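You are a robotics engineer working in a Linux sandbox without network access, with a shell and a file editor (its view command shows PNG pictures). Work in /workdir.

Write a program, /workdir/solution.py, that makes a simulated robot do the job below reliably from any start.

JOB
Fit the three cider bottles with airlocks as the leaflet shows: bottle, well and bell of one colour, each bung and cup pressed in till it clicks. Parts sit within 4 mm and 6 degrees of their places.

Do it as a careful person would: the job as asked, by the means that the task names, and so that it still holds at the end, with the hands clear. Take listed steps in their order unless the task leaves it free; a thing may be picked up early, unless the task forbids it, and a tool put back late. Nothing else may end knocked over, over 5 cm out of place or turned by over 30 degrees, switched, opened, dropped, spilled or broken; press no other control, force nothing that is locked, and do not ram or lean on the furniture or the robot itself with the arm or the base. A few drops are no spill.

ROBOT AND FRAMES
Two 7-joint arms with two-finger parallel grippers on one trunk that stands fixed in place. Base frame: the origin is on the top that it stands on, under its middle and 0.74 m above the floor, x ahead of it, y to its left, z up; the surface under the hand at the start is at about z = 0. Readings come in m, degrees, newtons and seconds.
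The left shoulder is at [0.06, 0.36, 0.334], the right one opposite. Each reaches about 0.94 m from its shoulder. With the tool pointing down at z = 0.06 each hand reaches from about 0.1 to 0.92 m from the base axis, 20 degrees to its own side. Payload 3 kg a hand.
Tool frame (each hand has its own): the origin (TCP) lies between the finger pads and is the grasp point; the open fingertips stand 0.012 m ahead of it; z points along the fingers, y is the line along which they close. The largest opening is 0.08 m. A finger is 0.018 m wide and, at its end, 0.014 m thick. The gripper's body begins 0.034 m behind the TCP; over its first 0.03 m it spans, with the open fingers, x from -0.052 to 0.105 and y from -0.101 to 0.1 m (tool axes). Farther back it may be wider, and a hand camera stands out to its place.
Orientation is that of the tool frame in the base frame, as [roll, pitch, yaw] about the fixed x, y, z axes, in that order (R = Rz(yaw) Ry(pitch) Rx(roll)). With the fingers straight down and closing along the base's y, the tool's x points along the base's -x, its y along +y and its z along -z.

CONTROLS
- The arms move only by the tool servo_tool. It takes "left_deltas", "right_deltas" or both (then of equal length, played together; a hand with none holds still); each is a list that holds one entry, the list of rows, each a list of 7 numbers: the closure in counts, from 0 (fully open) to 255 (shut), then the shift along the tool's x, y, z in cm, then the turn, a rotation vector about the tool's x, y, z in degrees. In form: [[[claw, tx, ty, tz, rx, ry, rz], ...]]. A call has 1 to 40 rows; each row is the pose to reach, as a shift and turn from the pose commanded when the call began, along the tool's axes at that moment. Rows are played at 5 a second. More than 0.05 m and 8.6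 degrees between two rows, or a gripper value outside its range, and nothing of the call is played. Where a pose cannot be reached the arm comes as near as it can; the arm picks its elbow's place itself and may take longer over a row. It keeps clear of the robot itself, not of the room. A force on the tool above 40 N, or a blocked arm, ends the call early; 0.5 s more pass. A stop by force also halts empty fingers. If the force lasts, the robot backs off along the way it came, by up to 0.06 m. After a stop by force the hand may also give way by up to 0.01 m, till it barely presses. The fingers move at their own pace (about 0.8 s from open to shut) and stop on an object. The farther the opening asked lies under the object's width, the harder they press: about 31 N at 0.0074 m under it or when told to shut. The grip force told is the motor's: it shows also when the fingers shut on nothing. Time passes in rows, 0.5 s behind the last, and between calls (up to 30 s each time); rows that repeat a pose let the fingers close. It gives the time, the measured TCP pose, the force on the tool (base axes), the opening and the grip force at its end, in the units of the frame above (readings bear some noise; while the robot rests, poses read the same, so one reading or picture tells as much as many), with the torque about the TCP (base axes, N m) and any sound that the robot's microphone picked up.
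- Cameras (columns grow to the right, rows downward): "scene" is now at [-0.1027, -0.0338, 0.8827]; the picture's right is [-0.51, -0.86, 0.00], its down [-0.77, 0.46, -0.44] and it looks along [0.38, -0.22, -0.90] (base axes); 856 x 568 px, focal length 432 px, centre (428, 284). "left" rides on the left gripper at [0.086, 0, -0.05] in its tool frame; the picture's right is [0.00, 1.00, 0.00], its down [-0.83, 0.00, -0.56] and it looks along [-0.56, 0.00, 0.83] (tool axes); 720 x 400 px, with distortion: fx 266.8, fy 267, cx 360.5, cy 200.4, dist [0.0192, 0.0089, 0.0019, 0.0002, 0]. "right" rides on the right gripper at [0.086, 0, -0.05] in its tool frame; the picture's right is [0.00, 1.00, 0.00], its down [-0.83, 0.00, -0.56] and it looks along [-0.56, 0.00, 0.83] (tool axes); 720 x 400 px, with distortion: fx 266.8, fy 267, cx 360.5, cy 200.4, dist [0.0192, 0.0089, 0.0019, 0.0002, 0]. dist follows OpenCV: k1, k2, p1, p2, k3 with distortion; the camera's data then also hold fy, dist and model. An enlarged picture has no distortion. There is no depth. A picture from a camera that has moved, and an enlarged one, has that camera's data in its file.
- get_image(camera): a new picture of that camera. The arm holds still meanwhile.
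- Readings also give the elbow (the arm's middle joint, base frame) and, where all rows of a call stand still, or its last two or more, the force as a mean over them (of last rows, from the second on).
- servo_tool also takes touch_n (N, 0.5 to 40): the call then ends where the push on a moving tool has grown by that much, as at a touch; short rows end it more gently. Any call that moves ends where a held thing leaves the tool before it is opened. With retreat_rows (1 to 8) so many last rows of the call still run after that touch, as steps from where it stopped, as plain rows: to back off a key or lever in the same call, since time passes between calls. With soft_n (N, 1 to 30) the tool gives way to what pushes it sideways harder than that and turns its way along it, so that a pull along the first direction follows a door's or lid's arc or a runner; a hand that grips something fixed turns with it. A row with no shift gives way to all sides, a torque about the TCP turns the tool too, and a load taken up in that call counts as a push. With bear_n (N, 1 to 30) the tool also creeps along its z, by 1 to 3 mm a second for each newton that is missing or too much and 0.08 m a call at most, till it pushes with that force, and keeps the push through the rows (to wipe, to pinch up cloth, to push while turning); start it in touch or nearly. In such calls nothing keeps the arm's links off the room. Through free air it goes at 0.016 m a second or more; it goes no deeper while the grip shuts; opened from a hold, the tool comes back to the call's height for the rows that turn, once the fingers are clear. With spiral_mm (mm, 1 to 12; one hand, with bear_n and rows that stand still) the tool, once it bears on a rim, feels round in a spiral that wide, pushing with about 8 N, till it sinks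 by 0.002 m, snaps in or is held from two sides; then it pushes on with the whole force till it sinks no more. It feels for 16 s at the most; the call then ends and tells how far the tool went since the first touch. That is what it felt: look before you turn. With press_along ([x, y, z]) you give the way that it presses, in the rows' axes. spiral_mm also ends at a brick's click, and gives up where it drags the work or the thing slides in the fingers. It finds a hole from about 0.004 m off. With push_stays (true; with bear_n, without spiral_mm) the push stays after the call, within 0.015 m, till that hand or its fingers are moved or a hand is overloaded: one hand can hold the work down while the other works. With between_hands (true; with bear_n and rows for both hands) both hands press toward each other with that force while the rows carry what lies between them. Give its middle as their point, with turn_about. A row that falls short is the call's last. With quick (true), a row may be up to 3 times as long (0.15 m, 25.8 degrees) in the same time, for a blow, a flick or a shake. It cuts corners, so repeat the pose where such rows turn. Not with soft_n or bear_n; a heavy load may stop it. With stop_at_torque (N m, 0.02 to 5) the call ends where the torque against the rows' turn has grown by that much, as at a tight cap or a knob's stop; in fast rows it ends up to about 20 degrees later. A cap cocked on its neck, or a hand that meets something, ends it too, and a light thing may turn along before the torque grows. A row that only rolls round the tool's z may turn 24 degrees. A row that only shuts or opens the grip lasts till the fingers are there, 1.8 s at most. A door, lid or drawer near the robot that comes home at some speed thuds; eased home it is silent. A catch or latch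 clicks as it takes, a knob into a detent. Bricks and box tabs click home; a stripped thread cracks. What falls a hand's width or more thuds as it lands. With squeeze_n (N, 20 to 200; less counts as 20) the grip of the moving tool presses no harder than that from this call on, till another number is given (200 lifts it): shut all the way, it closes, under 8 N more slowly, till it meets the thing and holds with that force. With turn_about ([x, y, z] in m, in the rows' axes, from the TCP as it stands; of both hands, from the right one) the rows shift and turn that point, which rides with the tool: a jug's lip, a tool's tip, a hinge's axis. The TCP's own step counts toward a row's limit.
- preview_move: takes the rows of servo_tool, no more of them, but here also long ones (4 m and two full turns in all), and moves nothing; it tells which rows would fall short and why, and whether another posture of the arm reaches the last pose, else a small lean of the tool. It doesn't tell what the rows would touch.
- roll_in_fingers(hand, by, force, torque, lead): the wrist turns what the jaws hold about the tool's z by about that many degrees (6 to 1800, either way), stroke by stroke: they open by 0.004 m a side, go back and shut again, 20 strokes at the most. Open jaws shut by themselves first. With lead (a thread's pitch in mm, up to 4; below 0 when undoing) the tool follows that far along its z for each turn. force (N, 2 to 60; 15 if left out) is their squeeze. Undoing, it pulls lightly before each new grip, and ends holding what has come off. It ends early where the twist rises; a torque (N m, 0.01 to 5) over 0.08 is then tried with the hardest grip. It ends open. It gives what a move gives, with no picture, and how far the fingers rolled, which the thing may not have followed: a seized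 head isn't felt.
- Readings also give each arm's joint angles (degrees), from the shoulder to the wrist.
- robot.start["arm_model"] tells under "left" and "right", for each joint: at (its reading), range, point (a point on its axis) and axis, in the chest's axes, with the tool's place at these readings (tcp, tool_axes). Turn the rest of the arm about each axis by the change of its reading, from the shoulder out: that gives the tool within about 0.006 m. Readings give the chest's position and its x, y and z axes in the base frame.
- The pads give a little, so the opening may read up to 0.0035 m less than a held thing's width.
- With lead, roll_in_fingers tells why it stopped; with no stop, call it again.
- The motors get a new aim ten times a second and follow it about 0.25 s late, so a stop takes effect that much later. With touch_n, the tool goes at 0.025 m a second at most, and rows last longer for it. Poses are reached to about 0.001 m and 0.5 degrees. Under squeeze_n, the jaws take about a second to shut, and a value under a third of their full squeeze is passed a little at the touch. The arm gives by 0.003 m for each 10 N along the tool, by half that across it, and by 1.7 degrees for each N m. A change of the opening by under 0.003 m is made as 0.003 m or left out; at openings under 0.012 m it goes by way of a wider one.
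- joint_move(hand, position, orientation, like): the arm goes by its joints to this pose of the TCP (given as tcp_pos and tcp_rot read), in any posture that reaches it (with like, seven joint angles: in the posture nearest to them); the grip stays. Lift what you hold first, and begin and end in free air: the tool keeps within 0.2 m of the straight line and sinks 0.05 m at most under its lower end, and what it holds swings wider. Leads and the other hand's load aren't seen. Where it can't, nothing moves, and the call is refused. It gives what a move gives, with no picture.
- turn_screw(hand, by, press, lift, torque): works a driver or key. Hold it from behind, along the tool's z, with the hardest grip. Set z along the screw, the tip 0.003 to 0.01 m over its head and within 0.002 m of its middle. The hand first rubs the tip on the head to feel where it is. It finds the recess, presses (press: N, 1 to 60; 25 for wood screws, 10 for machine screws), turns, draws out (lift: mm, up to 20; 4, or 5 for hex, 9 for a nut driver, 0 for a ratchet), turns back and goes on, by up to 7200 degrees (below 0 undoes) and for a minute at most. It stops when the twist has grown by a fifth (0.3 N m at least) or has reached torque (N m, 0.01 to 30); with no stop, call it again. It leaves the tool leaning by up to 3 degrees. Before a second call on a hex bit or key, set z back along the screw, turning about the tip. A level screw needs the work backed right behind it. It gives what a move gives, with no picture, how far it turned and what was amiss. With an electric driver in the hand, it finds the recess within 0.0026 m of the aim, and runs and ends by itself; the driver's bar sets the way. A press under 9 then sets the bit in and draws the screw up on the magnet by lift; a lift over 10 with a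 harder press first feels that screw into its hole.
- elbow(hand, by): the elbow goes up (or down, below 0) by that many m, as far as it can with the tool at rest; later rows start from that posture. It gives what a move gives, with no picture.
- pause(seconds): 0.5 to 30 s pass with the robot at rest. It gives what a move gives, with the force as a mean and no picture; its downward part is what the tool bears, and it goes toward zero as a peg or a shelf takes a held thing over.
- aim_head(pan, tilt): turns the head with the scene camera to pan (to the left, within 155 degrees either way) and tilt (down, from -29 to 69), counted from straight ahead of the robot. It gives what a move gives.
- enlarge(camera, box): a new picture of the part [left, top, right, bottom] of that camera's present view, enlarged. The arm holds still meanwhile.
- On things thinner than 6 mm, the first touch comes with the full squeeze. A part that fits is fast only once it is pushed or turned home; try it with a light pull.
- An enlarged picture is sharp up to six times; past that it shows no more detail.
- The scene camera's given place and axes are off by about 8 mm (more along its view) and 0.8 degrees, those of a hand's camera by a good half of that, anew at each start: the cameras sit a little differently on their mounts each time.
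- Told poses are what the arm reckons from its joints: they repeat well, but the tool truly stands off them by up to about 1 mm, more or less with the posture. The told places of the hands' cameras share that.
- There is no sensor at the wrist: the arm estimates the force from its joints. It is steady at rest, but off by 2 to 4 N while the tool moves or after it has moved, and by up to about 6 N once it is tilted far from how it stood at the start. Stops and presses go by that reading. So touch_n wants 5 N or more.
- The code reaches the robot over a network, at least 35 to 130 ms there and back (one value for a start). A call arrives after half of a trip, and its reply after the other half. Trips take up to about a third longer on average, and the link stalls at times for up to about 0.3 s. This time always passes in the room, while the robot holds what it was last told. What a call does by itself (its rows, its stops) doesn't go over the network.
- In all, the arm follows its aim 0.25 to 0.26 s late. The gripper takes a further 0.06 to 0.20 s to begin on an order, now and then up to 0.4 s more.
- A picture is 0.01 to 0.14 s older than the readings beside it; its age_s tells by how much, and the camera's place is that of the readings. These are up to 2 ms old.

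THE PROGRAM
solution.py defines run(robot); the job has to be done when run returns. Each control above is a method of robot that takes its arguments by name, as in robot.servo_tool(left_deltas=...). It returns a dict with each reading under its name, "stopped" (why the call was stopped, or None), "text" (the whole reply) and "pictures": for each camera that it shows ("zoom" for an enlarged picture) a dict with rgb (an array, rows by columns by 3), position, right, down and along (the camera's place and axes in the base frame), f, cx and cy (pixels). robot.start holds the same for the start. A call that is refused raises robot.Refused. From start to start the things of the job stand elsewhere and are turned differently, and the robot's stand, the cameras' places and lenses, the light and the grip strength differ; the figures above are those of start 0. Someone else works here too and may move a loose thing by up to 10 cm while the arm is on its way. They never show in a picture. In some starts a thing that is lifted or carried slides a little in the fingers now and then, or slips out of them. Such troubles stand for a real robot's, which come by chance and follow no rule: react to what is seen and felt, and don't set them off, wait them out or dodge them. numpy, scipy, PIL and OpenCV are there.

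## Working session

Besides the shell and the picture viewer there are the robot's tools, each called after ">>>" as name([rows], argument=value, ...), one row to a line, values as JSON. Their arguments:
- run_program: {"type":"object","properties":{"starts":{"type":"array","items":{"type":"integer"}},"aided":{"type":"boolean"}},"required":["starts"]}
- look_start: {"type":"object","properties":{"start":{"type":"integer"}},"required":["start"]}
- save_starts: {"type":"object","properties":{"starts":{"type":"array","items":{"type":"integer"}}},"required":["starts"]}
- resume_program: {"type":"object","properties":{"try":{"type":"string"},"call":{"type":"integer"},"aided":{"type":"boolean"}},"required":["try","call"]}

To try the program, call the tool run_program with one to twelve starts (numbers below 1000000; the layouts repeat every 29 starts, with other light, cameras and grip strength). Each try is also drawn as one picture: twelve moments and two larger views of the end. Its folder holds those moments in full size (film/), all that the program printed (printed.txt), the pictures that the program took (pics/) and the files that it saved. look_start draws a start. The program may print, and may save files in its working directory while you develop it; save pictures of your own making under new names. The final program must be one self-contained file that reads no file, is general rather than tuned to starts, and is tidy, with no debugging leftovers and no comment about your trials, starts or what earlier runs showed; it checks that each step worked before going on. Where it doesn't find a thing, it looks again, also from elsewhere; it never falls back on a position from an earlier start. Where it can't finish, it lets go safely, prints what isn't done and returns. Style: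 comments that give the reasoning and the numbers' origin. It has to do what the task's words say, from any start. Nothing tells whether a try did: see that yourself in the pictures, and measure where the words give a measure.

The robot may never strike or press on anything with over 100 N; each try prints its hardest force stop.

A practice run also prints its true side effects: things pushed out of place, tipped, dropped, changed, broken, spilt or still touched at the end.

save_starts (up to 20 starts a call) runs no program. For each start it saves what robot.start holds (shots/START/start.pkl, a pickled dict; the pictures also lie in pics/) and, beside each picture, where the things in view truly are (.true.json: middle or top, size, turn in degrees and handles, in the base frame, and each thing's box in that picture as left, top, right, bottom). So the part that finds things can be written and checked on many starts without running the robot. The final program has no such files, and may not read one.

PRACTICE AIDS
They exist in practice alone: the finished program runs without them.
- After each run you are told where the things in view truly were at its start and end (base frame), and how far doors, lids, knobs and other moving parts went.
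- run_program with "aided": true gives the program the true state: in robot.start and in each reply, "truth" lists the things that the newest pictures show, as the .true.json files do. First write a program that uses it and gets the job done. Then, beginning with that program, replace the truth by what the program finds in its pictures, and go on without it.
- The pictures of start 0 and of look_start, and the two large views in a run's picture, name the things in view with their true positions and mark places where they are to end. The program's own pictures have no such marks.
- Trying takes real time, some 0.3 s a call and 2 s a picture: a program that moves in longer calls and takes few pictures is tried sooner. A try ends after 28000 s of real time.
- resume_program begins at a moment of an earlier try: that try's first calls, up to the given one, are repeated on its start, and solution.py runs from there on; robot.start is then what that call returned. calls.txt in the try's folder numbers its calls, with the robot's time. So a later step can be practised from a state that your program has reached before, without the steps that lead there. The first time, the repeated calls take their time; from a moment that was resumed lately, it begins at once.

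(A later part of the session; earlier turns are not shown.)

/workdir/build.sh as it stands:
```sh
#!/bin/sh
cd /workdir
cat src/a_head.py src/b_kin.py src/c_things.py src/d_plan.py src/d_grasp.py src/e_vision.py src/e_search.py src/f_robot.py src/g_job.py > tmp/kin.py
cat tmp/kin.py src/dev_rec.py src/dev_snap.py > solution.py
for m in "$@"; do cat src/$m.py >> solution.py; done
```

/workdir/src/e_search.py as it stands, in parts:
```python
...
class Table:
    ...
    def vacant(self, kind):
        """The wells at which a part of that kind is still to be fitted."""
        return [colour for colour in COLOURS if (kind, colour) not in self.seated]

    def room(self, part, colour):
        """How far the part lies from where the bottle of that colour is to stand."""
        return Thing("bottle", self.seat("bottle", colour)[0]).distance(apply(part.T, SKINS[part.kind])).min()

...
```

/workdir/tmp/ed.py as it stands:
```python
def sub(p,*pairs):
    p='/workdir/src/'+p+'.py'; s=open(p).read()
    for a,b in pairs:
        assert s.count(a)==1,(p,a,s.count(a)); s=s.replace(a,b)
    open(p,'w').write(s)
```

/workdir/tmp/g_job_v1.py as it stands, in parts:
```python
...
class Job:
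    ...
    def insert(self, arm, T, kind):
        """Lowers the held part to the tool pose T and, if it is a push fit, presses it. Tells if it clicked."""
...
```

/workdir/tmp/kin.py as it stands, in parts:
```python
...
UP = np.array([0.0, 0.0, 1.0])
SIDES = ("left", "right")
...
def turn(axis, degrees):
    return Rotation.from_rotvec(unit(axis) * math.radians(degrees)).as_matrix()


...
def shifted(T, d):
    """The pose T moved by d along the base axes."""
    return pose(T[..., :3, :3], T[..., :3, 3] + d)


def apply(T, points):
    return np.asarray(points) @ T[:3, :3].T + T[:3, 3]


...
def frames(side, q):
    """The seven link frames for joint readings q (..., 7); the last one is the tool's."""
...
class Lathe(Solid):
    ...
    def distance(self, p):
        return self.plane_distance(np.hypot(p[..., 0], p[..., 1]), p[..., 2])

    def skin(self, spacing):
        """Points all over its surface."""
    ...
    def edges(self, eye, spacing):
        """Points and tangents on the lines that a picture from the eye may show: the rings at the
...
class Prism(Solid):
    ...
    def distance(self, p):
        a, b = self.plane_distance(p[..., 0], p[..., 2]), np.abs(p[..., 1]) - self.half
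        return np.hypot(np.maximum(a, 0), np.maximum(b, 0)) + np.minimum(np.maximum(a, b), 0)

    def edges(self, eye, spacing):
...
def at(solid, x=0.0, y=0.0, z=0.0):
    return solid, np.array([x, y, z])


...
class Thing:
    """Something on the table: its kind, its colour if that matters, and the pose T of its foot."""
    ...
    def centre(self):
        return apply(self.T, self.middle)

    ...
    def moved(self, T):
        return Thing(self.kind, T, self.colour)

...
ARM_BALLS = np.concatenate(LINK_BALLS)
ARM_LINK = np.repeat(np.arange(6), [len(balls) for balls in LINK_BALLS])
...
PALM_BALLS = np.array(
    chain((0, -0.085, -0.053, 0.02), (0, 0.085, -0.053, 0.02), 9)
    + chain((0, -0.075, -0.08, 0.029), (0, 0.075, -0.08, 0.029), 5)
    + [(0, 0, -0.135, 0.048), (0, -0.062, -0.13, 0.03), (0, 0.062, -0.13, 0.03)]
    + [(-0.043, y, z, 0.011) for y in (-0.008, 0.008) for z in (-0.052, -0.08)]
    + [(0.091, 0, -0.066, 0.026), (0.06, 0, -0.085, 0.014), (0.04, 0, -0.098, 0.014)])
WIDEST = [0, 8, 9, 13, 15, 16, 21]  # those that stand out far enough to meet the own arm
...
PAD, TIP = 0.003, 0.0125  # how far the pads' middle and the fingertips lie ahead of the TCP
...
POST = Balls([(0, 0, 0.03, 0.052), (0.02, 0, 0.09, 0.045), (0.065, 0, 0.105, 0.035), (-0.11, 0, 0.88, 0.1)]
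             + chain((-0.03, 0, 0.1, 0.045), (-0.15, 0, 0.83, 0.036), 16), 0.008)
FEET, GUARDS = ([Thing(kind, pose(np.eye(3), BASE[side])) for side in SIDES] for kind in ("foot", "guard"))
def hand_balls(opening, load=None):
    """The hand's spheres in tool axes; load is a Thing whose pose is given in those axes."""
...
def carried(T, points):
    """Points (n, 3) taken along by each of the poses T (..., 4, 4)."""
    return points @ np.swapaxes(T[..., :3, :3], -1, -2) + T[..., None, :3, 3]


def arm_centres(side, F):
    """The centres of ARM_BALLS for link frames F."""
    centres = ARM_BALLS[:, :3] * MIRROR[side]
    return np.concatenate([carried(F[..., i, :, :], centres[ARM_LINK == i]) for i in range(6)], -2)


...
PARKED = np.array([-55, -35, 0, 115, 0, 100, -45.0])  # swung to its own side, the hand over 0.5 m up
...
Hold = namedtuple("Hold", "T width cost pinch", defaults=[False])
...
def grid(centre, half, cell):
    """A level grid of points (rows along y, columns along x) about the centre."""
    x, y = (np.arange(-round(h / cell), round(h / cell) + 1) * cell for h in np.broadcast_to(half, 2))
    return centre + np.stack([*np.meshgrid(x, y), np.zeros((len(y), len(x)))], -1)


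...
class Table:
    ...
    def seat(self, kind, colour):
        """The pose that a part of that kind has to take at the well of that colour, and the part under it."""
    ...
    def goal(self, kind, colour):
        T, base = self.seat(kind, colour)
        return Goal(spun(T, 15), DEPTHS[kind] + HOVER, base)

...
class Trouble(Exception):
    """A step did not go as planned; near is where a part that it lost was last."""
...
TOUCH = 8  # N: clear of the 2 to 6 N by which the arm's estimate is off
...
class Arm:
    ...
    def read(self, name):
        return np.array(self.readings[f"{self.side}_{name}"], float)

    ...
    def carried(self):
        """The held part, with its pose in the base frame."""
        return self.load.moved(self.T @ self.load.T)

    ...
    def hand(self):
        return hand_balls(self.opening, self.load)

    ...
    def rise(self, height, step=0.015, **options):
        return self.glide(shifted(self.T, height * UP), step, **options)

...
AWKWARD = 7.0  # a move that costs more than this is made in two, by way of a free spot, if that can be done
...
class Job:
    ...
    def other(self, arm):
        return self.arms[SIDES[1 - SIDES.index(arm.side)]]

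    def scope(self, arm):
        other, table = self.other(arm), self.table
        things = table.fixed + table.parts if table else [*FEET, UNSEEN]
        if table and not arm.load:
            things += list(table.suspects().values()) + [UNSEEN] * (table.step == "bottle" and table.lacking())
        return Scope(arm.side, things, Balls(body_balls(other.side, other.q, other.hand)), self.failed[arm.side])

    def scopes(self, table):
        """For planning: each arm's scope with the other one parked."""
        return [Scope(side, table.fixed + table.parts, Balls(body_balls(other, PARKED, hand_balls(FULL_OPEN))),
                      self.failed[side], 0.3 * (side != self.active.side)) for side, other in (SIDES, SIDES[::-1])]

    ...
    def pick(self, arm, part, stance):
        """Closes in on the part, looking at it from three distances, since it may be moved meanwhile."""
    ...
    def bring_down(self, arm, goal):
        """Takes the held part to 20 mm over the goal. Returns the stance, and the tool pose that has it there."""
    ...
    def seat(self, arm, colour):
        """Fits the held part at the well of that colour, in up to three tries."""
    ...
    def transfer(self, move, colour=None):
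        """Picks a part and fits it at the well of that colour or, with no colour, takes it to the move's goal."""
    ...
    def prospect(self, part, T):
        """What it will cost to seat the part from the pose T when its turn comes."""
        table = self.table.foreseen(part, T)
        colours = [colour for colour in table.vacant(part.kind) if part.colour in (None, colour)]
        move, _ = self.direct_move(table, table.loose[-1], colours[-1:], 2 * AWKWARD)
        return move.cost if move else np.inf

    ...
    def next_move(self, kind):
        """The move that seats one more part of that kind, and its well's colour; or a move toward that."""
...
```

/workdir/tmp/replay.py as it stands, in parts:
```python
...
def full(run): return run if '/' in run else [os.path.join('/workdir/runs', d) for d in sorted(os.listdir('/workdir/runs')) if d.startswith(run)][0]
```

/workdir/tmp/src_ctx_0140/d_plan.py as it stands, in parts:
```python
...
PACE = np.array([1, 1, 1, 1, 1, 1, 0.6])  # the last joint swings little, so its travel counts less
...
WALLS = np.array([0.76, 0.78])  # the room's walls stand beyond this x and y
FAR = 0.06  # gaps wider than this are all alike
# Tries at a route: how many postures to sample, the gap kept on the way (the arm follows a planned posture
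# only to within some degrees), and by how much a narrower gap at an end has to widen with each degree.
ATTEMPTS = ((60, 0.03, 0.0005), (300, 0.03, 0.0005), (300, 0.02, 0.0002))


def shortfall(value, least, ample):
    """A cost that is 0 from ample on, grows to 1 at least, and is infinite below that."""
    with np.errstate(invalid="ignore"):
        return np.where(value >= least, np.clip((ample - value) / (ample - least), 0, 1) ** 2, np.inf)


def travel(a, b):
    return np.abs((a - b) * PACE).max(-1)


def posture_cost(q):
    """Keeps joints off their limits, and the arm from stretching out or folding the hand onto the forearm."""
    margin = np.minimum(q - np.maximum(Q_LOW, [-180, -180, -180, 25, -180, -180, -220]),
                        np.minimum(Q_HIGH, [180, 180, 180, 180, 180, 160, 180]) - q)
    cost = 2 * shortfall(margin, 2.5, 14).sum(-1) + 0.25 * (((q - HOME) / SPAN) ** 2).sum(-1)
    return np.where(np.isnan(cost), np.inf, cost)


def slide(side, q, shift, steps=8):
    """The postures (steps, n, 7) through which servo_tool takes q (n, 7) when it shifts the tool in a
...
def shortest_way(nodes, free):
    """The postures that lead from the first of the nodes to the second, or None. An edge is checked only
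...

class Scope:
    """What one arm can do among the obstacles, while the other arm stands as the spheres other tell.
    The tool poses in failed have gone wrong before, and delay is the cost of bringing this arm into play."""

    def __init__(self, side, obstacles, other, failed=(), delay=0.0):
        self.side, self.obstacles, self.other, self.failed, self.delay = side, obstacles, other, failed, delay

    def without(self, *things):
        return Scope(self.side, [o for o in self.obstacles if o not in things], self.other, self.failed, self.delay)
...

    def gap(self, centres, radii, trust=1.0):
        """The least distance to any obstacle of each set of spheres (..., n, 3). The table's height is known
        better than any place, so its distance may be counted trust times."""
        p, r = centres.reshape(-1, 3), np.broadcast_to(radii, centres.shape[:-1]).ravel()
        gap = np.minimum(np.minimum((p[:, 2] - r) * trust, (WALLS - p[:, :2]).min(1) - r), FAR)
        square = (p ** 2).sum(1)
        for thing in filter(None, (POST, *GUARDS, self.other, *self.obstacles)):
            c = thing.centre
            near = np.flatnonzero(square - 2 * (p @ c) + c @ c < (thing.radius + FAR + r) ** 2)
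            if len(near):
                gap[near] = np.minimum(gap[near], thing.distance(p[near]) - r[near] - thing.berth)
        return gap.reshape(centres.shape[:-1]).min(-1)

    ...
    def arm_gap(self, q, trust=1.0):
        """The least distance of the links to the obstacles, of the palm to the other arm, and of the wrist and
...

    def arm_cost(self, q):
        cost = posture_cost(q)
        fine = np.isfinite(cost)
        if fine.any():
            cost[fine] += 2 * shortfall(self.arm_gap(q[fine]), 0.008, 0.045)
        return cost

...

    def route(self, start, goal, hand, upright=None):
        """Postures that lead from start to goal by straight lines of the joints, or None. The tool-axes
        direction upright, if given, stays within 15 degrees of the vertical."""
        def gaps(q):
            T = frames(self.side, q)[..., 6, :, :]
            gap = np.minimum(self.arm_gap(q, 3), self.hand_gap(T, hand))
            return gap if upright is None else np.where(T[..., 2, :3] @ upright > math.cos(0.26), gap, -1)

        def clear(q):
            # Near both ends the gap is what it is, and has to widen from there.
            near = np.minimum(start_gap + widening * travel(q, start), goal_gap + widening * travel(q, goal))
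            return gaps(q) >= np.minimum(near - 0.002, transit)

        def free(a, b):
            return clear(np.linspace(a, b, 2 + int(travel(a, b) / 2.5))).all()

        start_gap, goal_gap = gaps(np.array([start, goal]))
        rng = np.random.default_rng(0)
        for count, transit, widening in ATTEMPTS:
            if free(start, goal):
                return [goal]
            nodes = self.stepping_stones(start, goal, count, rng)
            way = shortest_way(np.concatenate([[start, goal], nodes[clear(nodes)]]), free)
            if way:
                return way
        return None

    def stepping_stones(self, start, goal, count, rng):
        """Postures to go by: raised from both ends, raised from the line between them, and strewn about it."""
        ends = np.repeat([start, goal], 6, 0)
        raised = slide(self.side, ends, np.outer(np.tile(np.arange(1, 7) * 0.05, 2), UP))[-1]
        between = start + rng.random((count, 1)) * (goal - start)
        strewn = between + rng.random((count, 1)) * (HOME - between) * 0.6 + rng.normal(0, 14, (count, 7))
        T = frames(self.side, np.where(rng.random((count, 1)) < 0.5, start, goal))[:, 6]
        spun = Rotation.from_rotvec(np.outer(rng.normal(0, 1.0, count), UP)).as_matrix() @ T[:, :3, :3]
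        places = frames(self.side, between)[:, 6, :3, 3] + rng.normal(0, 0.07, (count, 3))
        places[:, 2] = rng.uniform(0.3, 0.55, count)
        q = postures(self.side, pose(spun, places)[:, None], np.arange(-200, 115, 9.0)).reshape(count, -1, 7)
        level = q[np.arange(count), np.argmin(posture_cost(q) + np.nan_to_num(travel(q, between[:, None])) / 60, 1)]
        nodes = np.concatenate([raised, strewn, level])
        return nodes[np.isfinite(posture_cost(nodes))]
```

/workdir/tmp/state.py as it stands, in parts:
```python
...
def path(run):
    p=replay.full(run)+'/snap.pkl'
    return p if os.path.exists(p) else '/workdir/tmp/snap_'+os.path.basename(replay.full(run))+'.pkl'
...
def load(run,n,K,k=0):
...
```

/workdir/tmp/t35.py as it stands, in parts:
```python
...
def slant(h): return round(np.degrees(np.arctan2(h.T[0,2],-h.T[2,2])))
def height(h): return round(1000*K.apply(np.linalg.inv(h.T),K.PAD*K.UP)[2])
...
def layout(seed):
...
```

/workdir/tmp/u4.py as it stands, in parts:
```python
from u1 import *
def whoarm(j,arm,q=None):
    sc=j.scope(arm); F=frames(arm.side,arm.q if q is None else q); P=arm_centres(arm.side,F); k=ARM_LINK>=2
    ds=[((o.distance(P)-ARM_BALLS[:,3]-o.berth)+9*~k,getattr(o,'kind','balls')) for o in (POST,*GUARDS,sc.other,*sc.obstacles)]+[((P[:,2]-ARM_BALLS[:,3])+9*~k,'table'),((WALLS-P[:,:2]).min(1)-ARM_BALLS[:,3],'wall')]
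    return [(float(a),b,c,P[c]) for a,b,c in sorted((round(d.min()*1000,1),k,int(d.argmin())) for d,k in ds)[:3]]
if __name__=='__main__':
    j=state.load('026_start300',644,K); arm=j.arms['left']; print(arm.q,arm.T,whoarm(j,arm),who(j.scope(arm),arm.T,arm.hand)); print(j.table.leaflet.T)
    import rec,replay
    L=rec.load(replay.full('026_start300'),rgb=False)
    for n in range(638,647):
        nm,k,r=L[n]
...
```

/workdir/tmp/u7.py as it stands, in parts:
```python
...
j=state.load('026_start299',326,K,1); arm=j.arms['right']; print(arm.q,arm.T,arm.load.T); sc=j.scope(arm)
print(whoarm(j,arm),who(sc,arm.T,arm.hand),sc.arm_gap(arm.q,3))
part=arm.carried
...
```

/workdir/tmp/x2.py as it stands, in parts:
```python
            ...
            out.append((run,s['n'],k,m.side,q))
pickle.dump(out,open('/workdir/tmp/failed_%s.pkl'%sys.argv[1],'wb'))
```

```bash
cd /workdir; grep -n "\.gap(\|arm_gap\|hand_gap" src/[a-g]*.py | cut -c1-140; cat > tmp/e8.py <<'EOF'
import sys; sys.path.insert(0,'/workdir/tmp')
from ed import sub
s=open('/workdir/src/d_plan.py').read()
a=s.index('    def gap(self, centres'); b=s.index('    def arm_cost(')
s=s[:a]+'''    def gaps(self, centres, radii, trust=1.0):
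        """For each set of spheres (..., n, 3), its least distance to the table, the walls and each obstacle in
        turn. The table's height is known better than any place, so its distance may be counted trust times."""
        things = list(filter(None, (POST, *GUARDS, self.other, *self.obstacles)))
        p, r = centres.reshape(-1, 3), np.broadcast_to(radii, centres.shape[:-1]).ravel()
        count, square = centres.shape[-2], (p ** 2).sum(1)
        gaps = np.full((len(things) + 2, len(p) // count), FAR)
        gaps[-2:] = np.array([(p[:, 2] - r) * trust, (WALLS - p[:, :2]).min(1) - r]).reshape(2, -1, count).min(-1)
        for gap, thing in zip(gaps, things):
            c = thing.centre
            near = np.flatnonzero(square - 2 * (p @ c) + c @ c < (thing.radius + FAR + r) ** 2)
            if len(near):
                np.minimum.at(gap, near // count, thing.distance(p[near]) - r[near] - thing.berth)
        return gaps.T.reshape(*centres.shape[:-2], len(gaps))

    def hand_gaps(self, T, hand, trust=1.0):
        return self.gaps(carried(T, hand[:, :3]), hand[:, 3], trust)

    def hand_gap(self, T, hand, trust=1.0):
        return self.hand_gaps(T, hand, trust).min(-1)

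    def arm_gaps(self, q, trust=1.0):
        """The gaps of the links, that of the palm to the other arm, and those of the wrist and palm to the own
        arm. The robot guards against the last itself, so they may be counted trust times."""
        F = frames(self.side, q)
        links, radii = arm_centres(self.side, F), ARM_BALLS[:, 3]
        palm, palm_radii = carried(F[..., 6, :, :], PALM_BALLS[WIDEST, :3]), PALM_BALLS[WIDEST, 3]
        d = self.other.distance(palm.reshape(-1, 3)).reshape(palm.shape[:-1]) - palm_radii - self.other.berth
        own = [d.min(-1)]
        for a, ra, near, slack in ((palm, palm_radii, ARM_LINK <= 1, -0.015), (palm, palm_radii, ARM_LINK == 4, 0.015),
                                   (links[..., ARM_LINK >= 4, :], radii[ARM_LINK >= 4], ARM_LINK <= 1, -0.005)):
            d = np.linalg.norm(a[..., None, :] - links[..., None, near, :], axis=-1) - ra[:, None] - radii[near]
            own.append(trust * (d.min((-1, -2)) + slack))
        return np.concatenate([self.gaps(links[..., ARM_LINK >= 2, :], radii[ARM_LINK >= 2]), np.stack(own, -1)], -1)

'''+s[b:]
a=s.index('    def route(self'); b=s.index('    def stepping_stones')
s=s[:a]+'''    def route(self, start, goal, hand, upright=None):
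        """Postures that lead from start to goal by straight lines of the joints, or None. The tool-axes
        direction upright, if given, stays within 15 degrees of the vertical."""
        def gaps(q):
            T = frames(self.side, q)[:, 6]
            return np.concatenate([self.arm_gaps(q, 3)] + [self.hand_gaps(T, balls)
                                                           for balls in np.split(hand, [len(PALM_BALLS)])], 1)

        def clear(q):
            # Near both ends each gap is what it is, and has to widen from there.
            near = np.minimum(*(gap + widening * travel(q, end)[:, None] for end, gap in zip((start, goal), at_ends)))
            level = upright is None or frames(self.side, q)[:, 6, 2, :3] @ upright > math.cos(0.26)
            return (gaps(q) >= np.minimum(near - 0.002, transit)).all(1) & level

        def free(a, b):
            return clear(np.linspace(a, b, 2 + int(travel(a, b) / STRIDE))).all()

        at_ends, rng = gaps(np.array([start, goal])), np.random.default_rng(0)
        for count, transit, widening in ATTEMPTS:
            if free(start, goal):
                return [goal]
            if count:
                nodes = self.stepping_stones(start, goal, count, rng)
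                way = shortest_way(np.concatenate([[start, goal], nodes[clear(nodes)]]), free)
            else:
                way = straightened(self.grope(start, goal, clear, rng), free)
            if way:
                return way
        return None

    def grope(self, start, goal, clear, rng):
        """A way out of nooks, or an empty one: trees of clear postures grow from both ends till they meet. They
        shoot by turns toward each other, every which way, and along straight shifts of the tool, mostly upward."""
        trees = [[start[None], [0]], [goal[None], [0]]]  # the postures, and the number of the one before each
        for k in range(600):
            (nodes, before), others, manner = trees[k % 2], trees[1 - k % 2][0], k // 2 % 3
            roots = (len(nodes) * rng.random(24) ** 0.3).astype(int)
            if manner == 2:
                shoots = slide(self.side, nodes[roots], rng.normal([0, 0, 0.05], 0.025, (24, 3)), 10)
            else:
                aims = (len(others) * rng.random(24) ** 0.3).astype(int)
                targets = nodes[roots] + rng.normal(0, 45, (24, 7)) if manner else others[aims]
                roots = cdist(targets * PACE, nodes * PACE).argmin(1)
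                shares = np.minimum(np.outer(np.arange(1, 11) * STRIDE, 1 / travel(targets, nodes[roots])), 1)
                shoots = nodes[roots] + shares[..., None] * (targets - nodes[roots])
            fine = np.isfinite(posture_cost(shoots))
            fine[fine] = clear(shoots[fine])
            for shoot, count in enumerate(fine.cumprod(0).sum(0)):
                if manner == 0 and count and shares[count - 1, shoot] == 1:
                    halves = lineage(*trees[k % 2], roots[shoot]), lineage(*trees[1 - k % 2], aims[shoot])
                    return halves[k % 2][::-1] + halves[1 - k % 2]
                if count:
                    nodes = trees[k % 2][0] = np.vstack([nodes, shoots[count - 1, shoot]])
                    before.append(roots[shoot])
        return []

'''+s[b:]
open('/workdir/src/d_plan.py','w').write(s)
sub('d_plan',
('shortfall(self.arm_gap(q[fine]), 0.008','shortfall(self.arm_gaps(q[fine]).min(-1), 0.008'),
('''# Tries at a route: how many postures to sample, the gap kept on the way (the arm follows a planned posture
# only to within some degrees), and by how much a narrower gap at an end has to widen with each degree.
ATTEMPTS = ((60, 0.03, 0.0005), (300, 0.03, 0.0005), (300, 0.02, 0.0002))
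''','''# Tries at a route: how many postures to sample (none: to grope), the gap kept on the way (the arm follows a
# planned posture only to within some degrees), and by how much a narrower gap at an end has to widen with each degree.
ATTEMPTS = ((60, 0.03, 0.0005), (300, 0.03, 0.0005), (300, 0.02, 0.0002), (0, 0.018, 0.0002), (0, 0.012, 0.00005))
STRIDE = 2.5  # degrees between the postures that are checked along a way
'''),
('''class Scope:''','''def lineage(nodes, before, k):
    """The postures of a tree from number k back to its root."""
    line = [nodes[k]]
    while k:
        k = before[k]
        line.append(nodes[k])
    return line


def straightened(way, free):
    """The way, less its first posture and all that a free straight line can skip."""
    stops = [0]
    while stops[-1] < len(way) - 1:
        last = stops[-1]
        stops.append(next((k for k in range(len(way) - 1, last + 1, -1) if free(way[last], way[k])), last + 1))
    return [way[k] for k in stops[1:]]


class Scope:'''))
EOF
python3 tmp/e8.py; ./build.sh dev_main; sed -i 's/sc.arm_gap(/sc.arm_gaps(/' tmp/u4.py; cat > tmp/x3.py <<'EOF'
from u4 import *
import pickle,io,contextlib,time
for f in sys.argv[1:]:
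  for run,n,k,side,q in pickle.load(open('/workdir/tmp/failed_%s.pkl'%f,'rb')):
    with contextlib.redirect_stdout(io.StringIO()): j=state.load(run,n,K,k)
    arm=j.arms[side]; t0=time.time(); sc=j.scope(arm); r=sc.route(arm.q,q,arm.hand)
    txt=''
    if r:
        w=[arm.q]+r; Q=np.concatenate([np.linspace(a,b,2+int(travel(a,b))) for a,b in zip(w,w[1:])]); T=frames(side,Q)[:,6]
        txt=f'stops {len(r)} travel {len(Q)} arm gap {sc.arm_gaps(Q).min()*1000:.0f} hand gap {sc.hand_gap(T,arm.hand).min()*1000:.0f} zmax {T[:,2,3].max():.2f}'
    print(run,n,side,'%.1fs'%(time.time()-t0),txt,flush=True)
EOF
cd tmp; export OMP_NUM_THREADS=1 OPENBLAS_NUM_THREADS=1; (python3 x3.py 028_start306 > o1.txt 2>&1 & python3 x3.py 028_start330 > o2.txt 2>&1; wait); cat o1.txt o2.txt
```

```text
src/d_grasp.py:101:            gap = scope.hand_gap(shifted(T[near], z * UP), hand_balls(hold.width), 2)
src/d_grasp.py:108:            least = np.minimum(shut[near], scope.hand_gap(way, hand_balls(wide), 2).min(0))
src/d_plan.py:103:    def hand_gap(self, T, hand, trust=1.0):
src/d_plan.py:104:        return self.gap(carried(T, hand[:, :3]), hand[:, 3], trust)
src/d_plan.py:106:    def arm_gap(self, q, trust=1.0):
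src/d_plan.py:112:        gap = self.gap(links[..., ARM_LINK >= 2, :], radii[ARM_LINK >= 2])
src/d_plan.py:125:            cost[fine] += 2 * shortfall(self.arm_gap(q[fine]), 0.008, 0.045)
src/d_plan.py:153:            gap = np.minimum(self.arm_gap(q, 3), self.hand_gap(T, hand))
src/g_job.py:80:        cost = cost + shortfall(scope.hand_gap(T, arm.hand)[index], 0.02, 0.04)
028_start306 653 left 6.7s stops 4 travel 165 arm gap 21 hand gap 21 zmax 0.58
028_start306 701 left 8.5s stops 4 travel 171 arm gap 21 hand gap 19 zmax 0.58
028_start306 702 left 5.4s stops 4 travel 171 arm gap 21 hand gap 19 zmax 0.58
028_start306 703 right 6.6s stops 4 travel 193 arm gap 29 hand gap 5 zmax 0.58
028_start304 261 left 5.3s stops 4 travel 144 arm gap 23 hand gap 22 zmax 0.58
028_start330 604 right 7.7s stops 3 travel 225 arm gap 29 hand gap 25 zmax 0.76
028_start330 723 left 8.4s stops 3 travel 173 arm gap 17 hand gap 15 zmax 0.58
028_start330 724 left 6.9s stops 4 travel 219 arm gap 19 hand gap 18 zmax 0.58
028_start330 725 left 5.9s stops 3 travel 188 arm gap 11 hand gap 20 zmax 0.58
028_start309 111 left 6.1s stops 4 travel 219 arm gap 26 hand gap 26 zmax 0.45
```

```bash
cd /workdir; cat > tmp/e9.py <<'EOF'
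import sys; sys.path.insert(0,'/workdir/tmp')
from ed import sub
sub('d_plan',
('''            roots = (len(nodes) * rng.random(24) ** 0.3).astype(int)
            if manner == 2:
                shoots = slide(self.side, nodes[roots], rng.normal([0, 0, 0.05], 0.025, (24, 3)), 10)
            else:
                aims = (len(others) * rng.random(24) ** 0.3).astype(int)
                targets = nodes[roots] + rng.normal(0, 45, (24, 7)) if manner else others[aims]
                roots = cdist(targets * PACE, nodes * PACE).argmin(1)
                shares = np.minimum(np.outer(np.arange(1, 11) * STRIDE, 1 / travel(targets, nodes[roots])), 1)
                shoots = nodes[roots] + shares[..., None] * (targets - nodes[roots])
''','''            own, aims = (np.outer([len(nodes), len(others)], rng.random(24) ** 0.3)).astype(int)  # mostly young ones
            if manner == 0:
                targets = others[aims]
            elif manner == 1:
                targets = nodes[own] + rng.normal(0, 45, (24, 7))
            else:
                targets = slide(self.side, nodes[own], rng.normal([0, 0, 0.05], 0.025, (24, 3)), 4)[-1]
            roots = cdist(targets * PACE, nodes * PACE).argmin(1)
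            shares = np.minimum(np.outer(np.arange(1, 11) * STRIDE, 1 / (travel(targets, nodes[roots]) + 1e-9)), 1)
            shoots = nodes[roots] + shares[..., None] * (targets - nodes[roots])
'''),
('(300, 0.02, 0.0002), (0, 0.018, 0.0002), (0, 0.012, 0.00005))','(0, 0.024, 0.0003), (0, 0.018, 0.0002), (0, 0.012, 0.00005))'))
sub('d_grasp',
('''            out.append(Hold(T, width, cost + extra + min(awkward, 1.2)))''',
'''            # Pads that stick out past its top hold the part by a corner, and it slowly turns in them.
            overhang = apply(np.linalg.inv(T), PAD * UP)[2] > Thing(kind, T).size[2]
            out.append(Hold(T, width, cost + extra + min(awkward, 1.2) + 1.5 * overhang))'''),
('''                    cost = hold.cost + a.cost + b.cost + travel(a.above, b.above) / 250 + scope.delay
''','''                    cost = hold.cost + a.cost + b.cost + travel(a.above, b.above) / 250 + scope.delay
                    cost += 30 * hold.pinch * math.dist(a.T[:3, 3], b.T[:3, 3])  # a pinch does not last for long
'''))
sub('e_search',
('''                end = points[points[:, 2] < points[:, 2].min() + 0.02]
                foot = behind + aside * np.cross(UP, way) - end.mean(0) - way * ((end - end.mean(0)) @ way).max()
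''','''                end, upper = (points[points[:, 2] < points[:, 2].min() + height] for height in (0.012, np.ptp(skin[:, 2])))
                if (upper @ way).max() > (end @ way).max() + 0.001:
                    continue  # what overhangs the part would pin it down
                foot = behind + aside * np.cross(UP, way) - end.mean(0) - way * ((end - end.mean(0)) @ way).max()
'''),
('''    def without(self, parts):
        table = copy.copy''','''    def in_well(self, part):
        return any(self.room(part, colour) < 0.006 for colour in self.vacant("bottle"))

    def without(self, parts):
        table = copy.copy'''),
('''        """Places for those arms to set a part down, the best first: roomy now and once the bottles are in, and
        near the rack. The bounds keep them within the stretch of table that the parts are laid out on."""
''','''        """Places for those arms to set a part down, the best first: roomy now and once the bottles are in, and
        near the rack; for a bung that has to be pinched out of a well, as near as may be. The bounds keep them
        within the stretch of table that the parts are laid out on, and well away from its edges."""
'''),
('''        points = grid([0.32, self.rack.centre[1], 0.03], (0.16, 0.54), 0.01)''','''        points = grid([0.32, self.rack.centre[1], 0.03], (0.16, 0.5), 0.01)'''),
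('''        score = np.minimum(room, 1) - 0.6 * np.linalg.norm(points - self.rack.centre, axis=-1) - 9 * (room < 0.55)
''','''        anchor, pull = (part, 3) if part.kind == "bung" and self.in_well(part) else (self.rack, 0.6)
        score = np.minimum(room, 1) - pull * np.linalg.norm(points - anchor.centre, axis=-1) - 9 * (room < 0.55)
'''),
('''axis=-1) > 0.75), 8, 5, -1)}''','''axis=-1) > 0.75), 8, 5, -3)}'''))
sub('g_job',
('''        _, T = self.bring_down(arm, goal)
        self.table.loose.remove(goal.pushed)
''','''        _, T = self.bring_down(arm, goal)
        self.failed[arm.side].append(T)  # if another push is needed, it had better be a different one
        self.table.loose.remove(goal.pushed)
'''),
('''shifted(T, goal.sweep), 0.003, touch_n=TOUCH)''','''shifted(T, goal.sweep), 0.003, touch_n=TOUCH + 4)'''),
('''                self.failed[arm.side].append(move.pick.T)
                arm.rise(0.04)''','''                self.failed[arm.side] += [move.pick.T, move.place.T]
                arm.rise(0.04)'''),
('''            in_well = room[part] < 0.006
''','''            in_well = table.in_well(part)
'''),
('''                    cost = move.cost + min(self.prospect(part, move.place.T @ move.place.hold.T), 3 * AWKWARD)
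''','''                    # After a pinch, a second move with a firm hold is better than a long way.
                    worst = AWKWARD - 2 if move.pick.hold.pinch else 3 * AWKWARD
                    cost = move.cost + min(self.prospect(part, move.place.T @ move.place.hold.T), worst)
'''))
EOF
python3 tmp/e9.py; ./build.sh dev_main; grep -n "def peaks" -A14 src/e_search.py;  cd tmp; export OMP_NUM_THREADS=1 OPENBLAS_NUM_THREADS=1; (python3 x3.py 028_start306 > o1.txt 2>&1 & python3 x3.py 028_start330 > o2.txt 2>&1; wait); cat o1.txt o2.txt
```

```text
028_start306 653 left 4.1s stops 6 travel 152 arm gap 22 hand gap 21 zmax 0.58
028_start306 701 left 3.9s stops 5 travel 172 arm gap 22 hand gap 21 zmax 0.58
028_start306 702 left 4.9s stops 5 travel 172 arm gap 22 hand gap 21 zmax 0.58
028_start306 703 right 4.8s stops 5 travel 256 arm gap 29 hand gap 5 zmax 0.68
028_start304 261 left 4.0s stops 5 travel 170 arm gap 23 hand gap 23 zmax 0.58
028_start330 604 right 5.5s stops 3 travel 194 arm gap 29 hand gap 29 zmax 0.66
028_start330 723 left 3.5s stops 4 travel 161 arm gap 17 hand gap 15 zmax 0.58
028_start330 724 left 4.8s stops 5 travel 240 arm gap 22 hand gap 25 zmax 0.58
028_start330 725 left 5.7s stops 3 travel 176 arm gap 12 hand gap 20 zmax 0.58
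028_start309 111 left 2.6s stops 3 travel 177 arm gap 26 hand gap 26 zmax 0.32
```

```bash
cd /workdir; grep -n "def peaks" -A12 src/e_*.py | cut -d- -f3-; cat > tmp/w6.py <<'EOF'
"""dry run of the decisions and routes from a run's first snapshot"""
import sys,time,io,contextlib; sys.path.insert(0,'/workdir/tmp')
import kin as K, numpy as np, state, t35
from kin import *
np.set_printoptions(precision=3,suppress=True)
_g=Scope.grope; G=[0]
def g(*a): G[0]+=1; return _g(*a)
Scope.grope=g
def dry(t,name):
    t0=time.time(); j=t35.J(t); n=0; Q={s:PARKED for s in SIDES}; tr=[0]
    def go(side,a,b,hand,without=(),up=None,tag=''):
        t1=time.time(); G[0]=0; sc=j.scopes(t)[SIDES.index(side)].without(*without); r=sc.route(a,b,hand,up); tr[0]+=time.time()-t1
        if not r or G[0]: j.line+=f' [{tag} {"g%d"%G[0] if r else "NOROUTE"} {time.time()-t1:.0f}s]'
    try:
        for kind in K.ORDER:
            while any(p.kind==kind for p in t.loose):
                m,c=j.next_move(kind); n+=1; o=SIDES[1-SIDES.index(m.side)]
                if Q[o] is not PARKED: go(o,Q[o],PARKED,hand_balls(.05),tag='park'); Q[o]=PARKED
                go(m.side,Q[m.side],m.pick.back,hand_balls(m.pick.opening),tag='to '+m.part.kind)
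                load=m.part.moved(m.pick.hold.T)
                go(m.side,m.pick.above,m.place.above,hand_balls(m.pick.hold.width,load),[m.part],load.axis if load.kind=='bottle' else None,tag='with '+m.part.kind); Q[m.side]=m.place.back
                if m.pick.hold.pinch: j.line+=f' PINCH {m.part.centre[:2]}->{m.place.T[:2,3]}'
                if m.goal.pushed:
                    p=m.goal.pushed; j.line+=f' PUSH {p.kind}@{p.centre[:2]}by{m.goal.sweep[:2]} with {m.part} axis {(m.place.T@m.place.hold.T)[:3,2]} {m.side}:{m.cost:.1f} slant {t35.slant(m.pick.hold)} h {t35.height(m.pick.hold)}'; t.loose.remove(p); t.loose.append(p.moved(shifted(p.T,m.goal.sweep*.8)))
                else: j.transfer(m,c)
                if n>28: raise Trouble('endless')
            for c in K.COLOURS: t.seated.setdefault((kind,c),K.Thing(kind,t.seat(kind,c)[0]))
    except K.Trouble as e: j.line+=f' !!{e} {e.near}'
    print(name,'%.0fs (routes %.0f)'%(time.time()-t0,tr[0]),'aside',j.n,j.line,flush=True)
if __name__=='__main__':
  for a in sys.argv[1:]:
    if '_' in a:
        with contextlib.redirect_stdout(io.StringIO()): t=state.load(a,0,K).table
    else: t=t35.layout(int(a))
    dry(t,a)
EOF
export OMP_NUM_THREADS=1 OPENBLAS_NUM_THREADS=1; (timeout 570 python3 tmp/w6.py 028_start305 026_start295 028_start320 028_start304 028_start306 > tmp/o1.txt 2>&1 &  timeout 570 python3 tmp/w6.py 028_start330 028_start307 028_start308 028_start309 026_start290 > tmp/o2.txt 2>&1; wait); cat tmp/o1.txt tmp/o2.txt
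```

```text
src/e_vision.py:92:def peaks(score, apart, count, least):
    """Indices of the highest places of a map that lie that many cells apart."""
    score, found = score.copy(), []
    while len(found) < count and score.max() > least:
        row, column = np.unravel_index(score.argmax(), score.shape)
        found.append((row, column))
        cv2.circle(score, (int(column), int(row)), int(apart), -9.0, -1)
    return found


def grey_of(view):
    """The camera's colour cast: the median tint of the picture's dull half, which is mostly the table."""
    rgb = sample(view.rgb + view.blank[..., None], view.project(grid([0.3, view.eye[1], 0], (0.25, 0.4), 0.01)))
028_start305 39s (routes 10) aside 1  PINCH [0.276 0.048]->[0.397 0.287] bun>:15p [to bell g1 5s] [with bell g1 4s]
026_start295 39s (routes 3) aside 2  PINCH [ 0.257 -0.246]->[ 0.412 -0.21 ] bun>:12p cup>:12s90
028_start320 124s (routes 7) aside 4  [with bottle g1 1s] PUSH bung@[ 0.173 -0.337]by[ 0.042 -0.102] with green bell axis [0.288 0.288 0.914] right:4.3 slant 45 h 55 [with bell g1 2s]
028_start304 31s (routes 6) aside 1  [to bung g1 3s] [with bung g1 2s]
028_start306 35s (routes 4) aside 4 
028_start330 153s (routes 16) aside 2  PUSH bung@[ 0.185 -0.353]by[-0.014 -0.109] with green bell axis [0.288 0.288 0.914] right:2.1 slant 45 h 54 PUSH bung@[ 0.173 -0.44 ]by[-0.028 -0.106] with green bell axis [0.407 0.    0.914] right:0.9 slant 30 h 54 [to cup g1 4s] [with cup g1 4s] [to bell g1 4s] [with bell g1 2s]
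028_start307 29s (routes 3) aside 1 
028_start308 41s (routes 14) aside 1  [with cup g1 3s] [to bell g1 5s] [with bell g1 4s]
028_start309 37s (routes 7) aside 2  [to bung g1 2s] [with bung g1 3s] bun>:11
026_start290 26s (routes 3) aside 3  cup>:8s50 [with bottle g1 2s]
```

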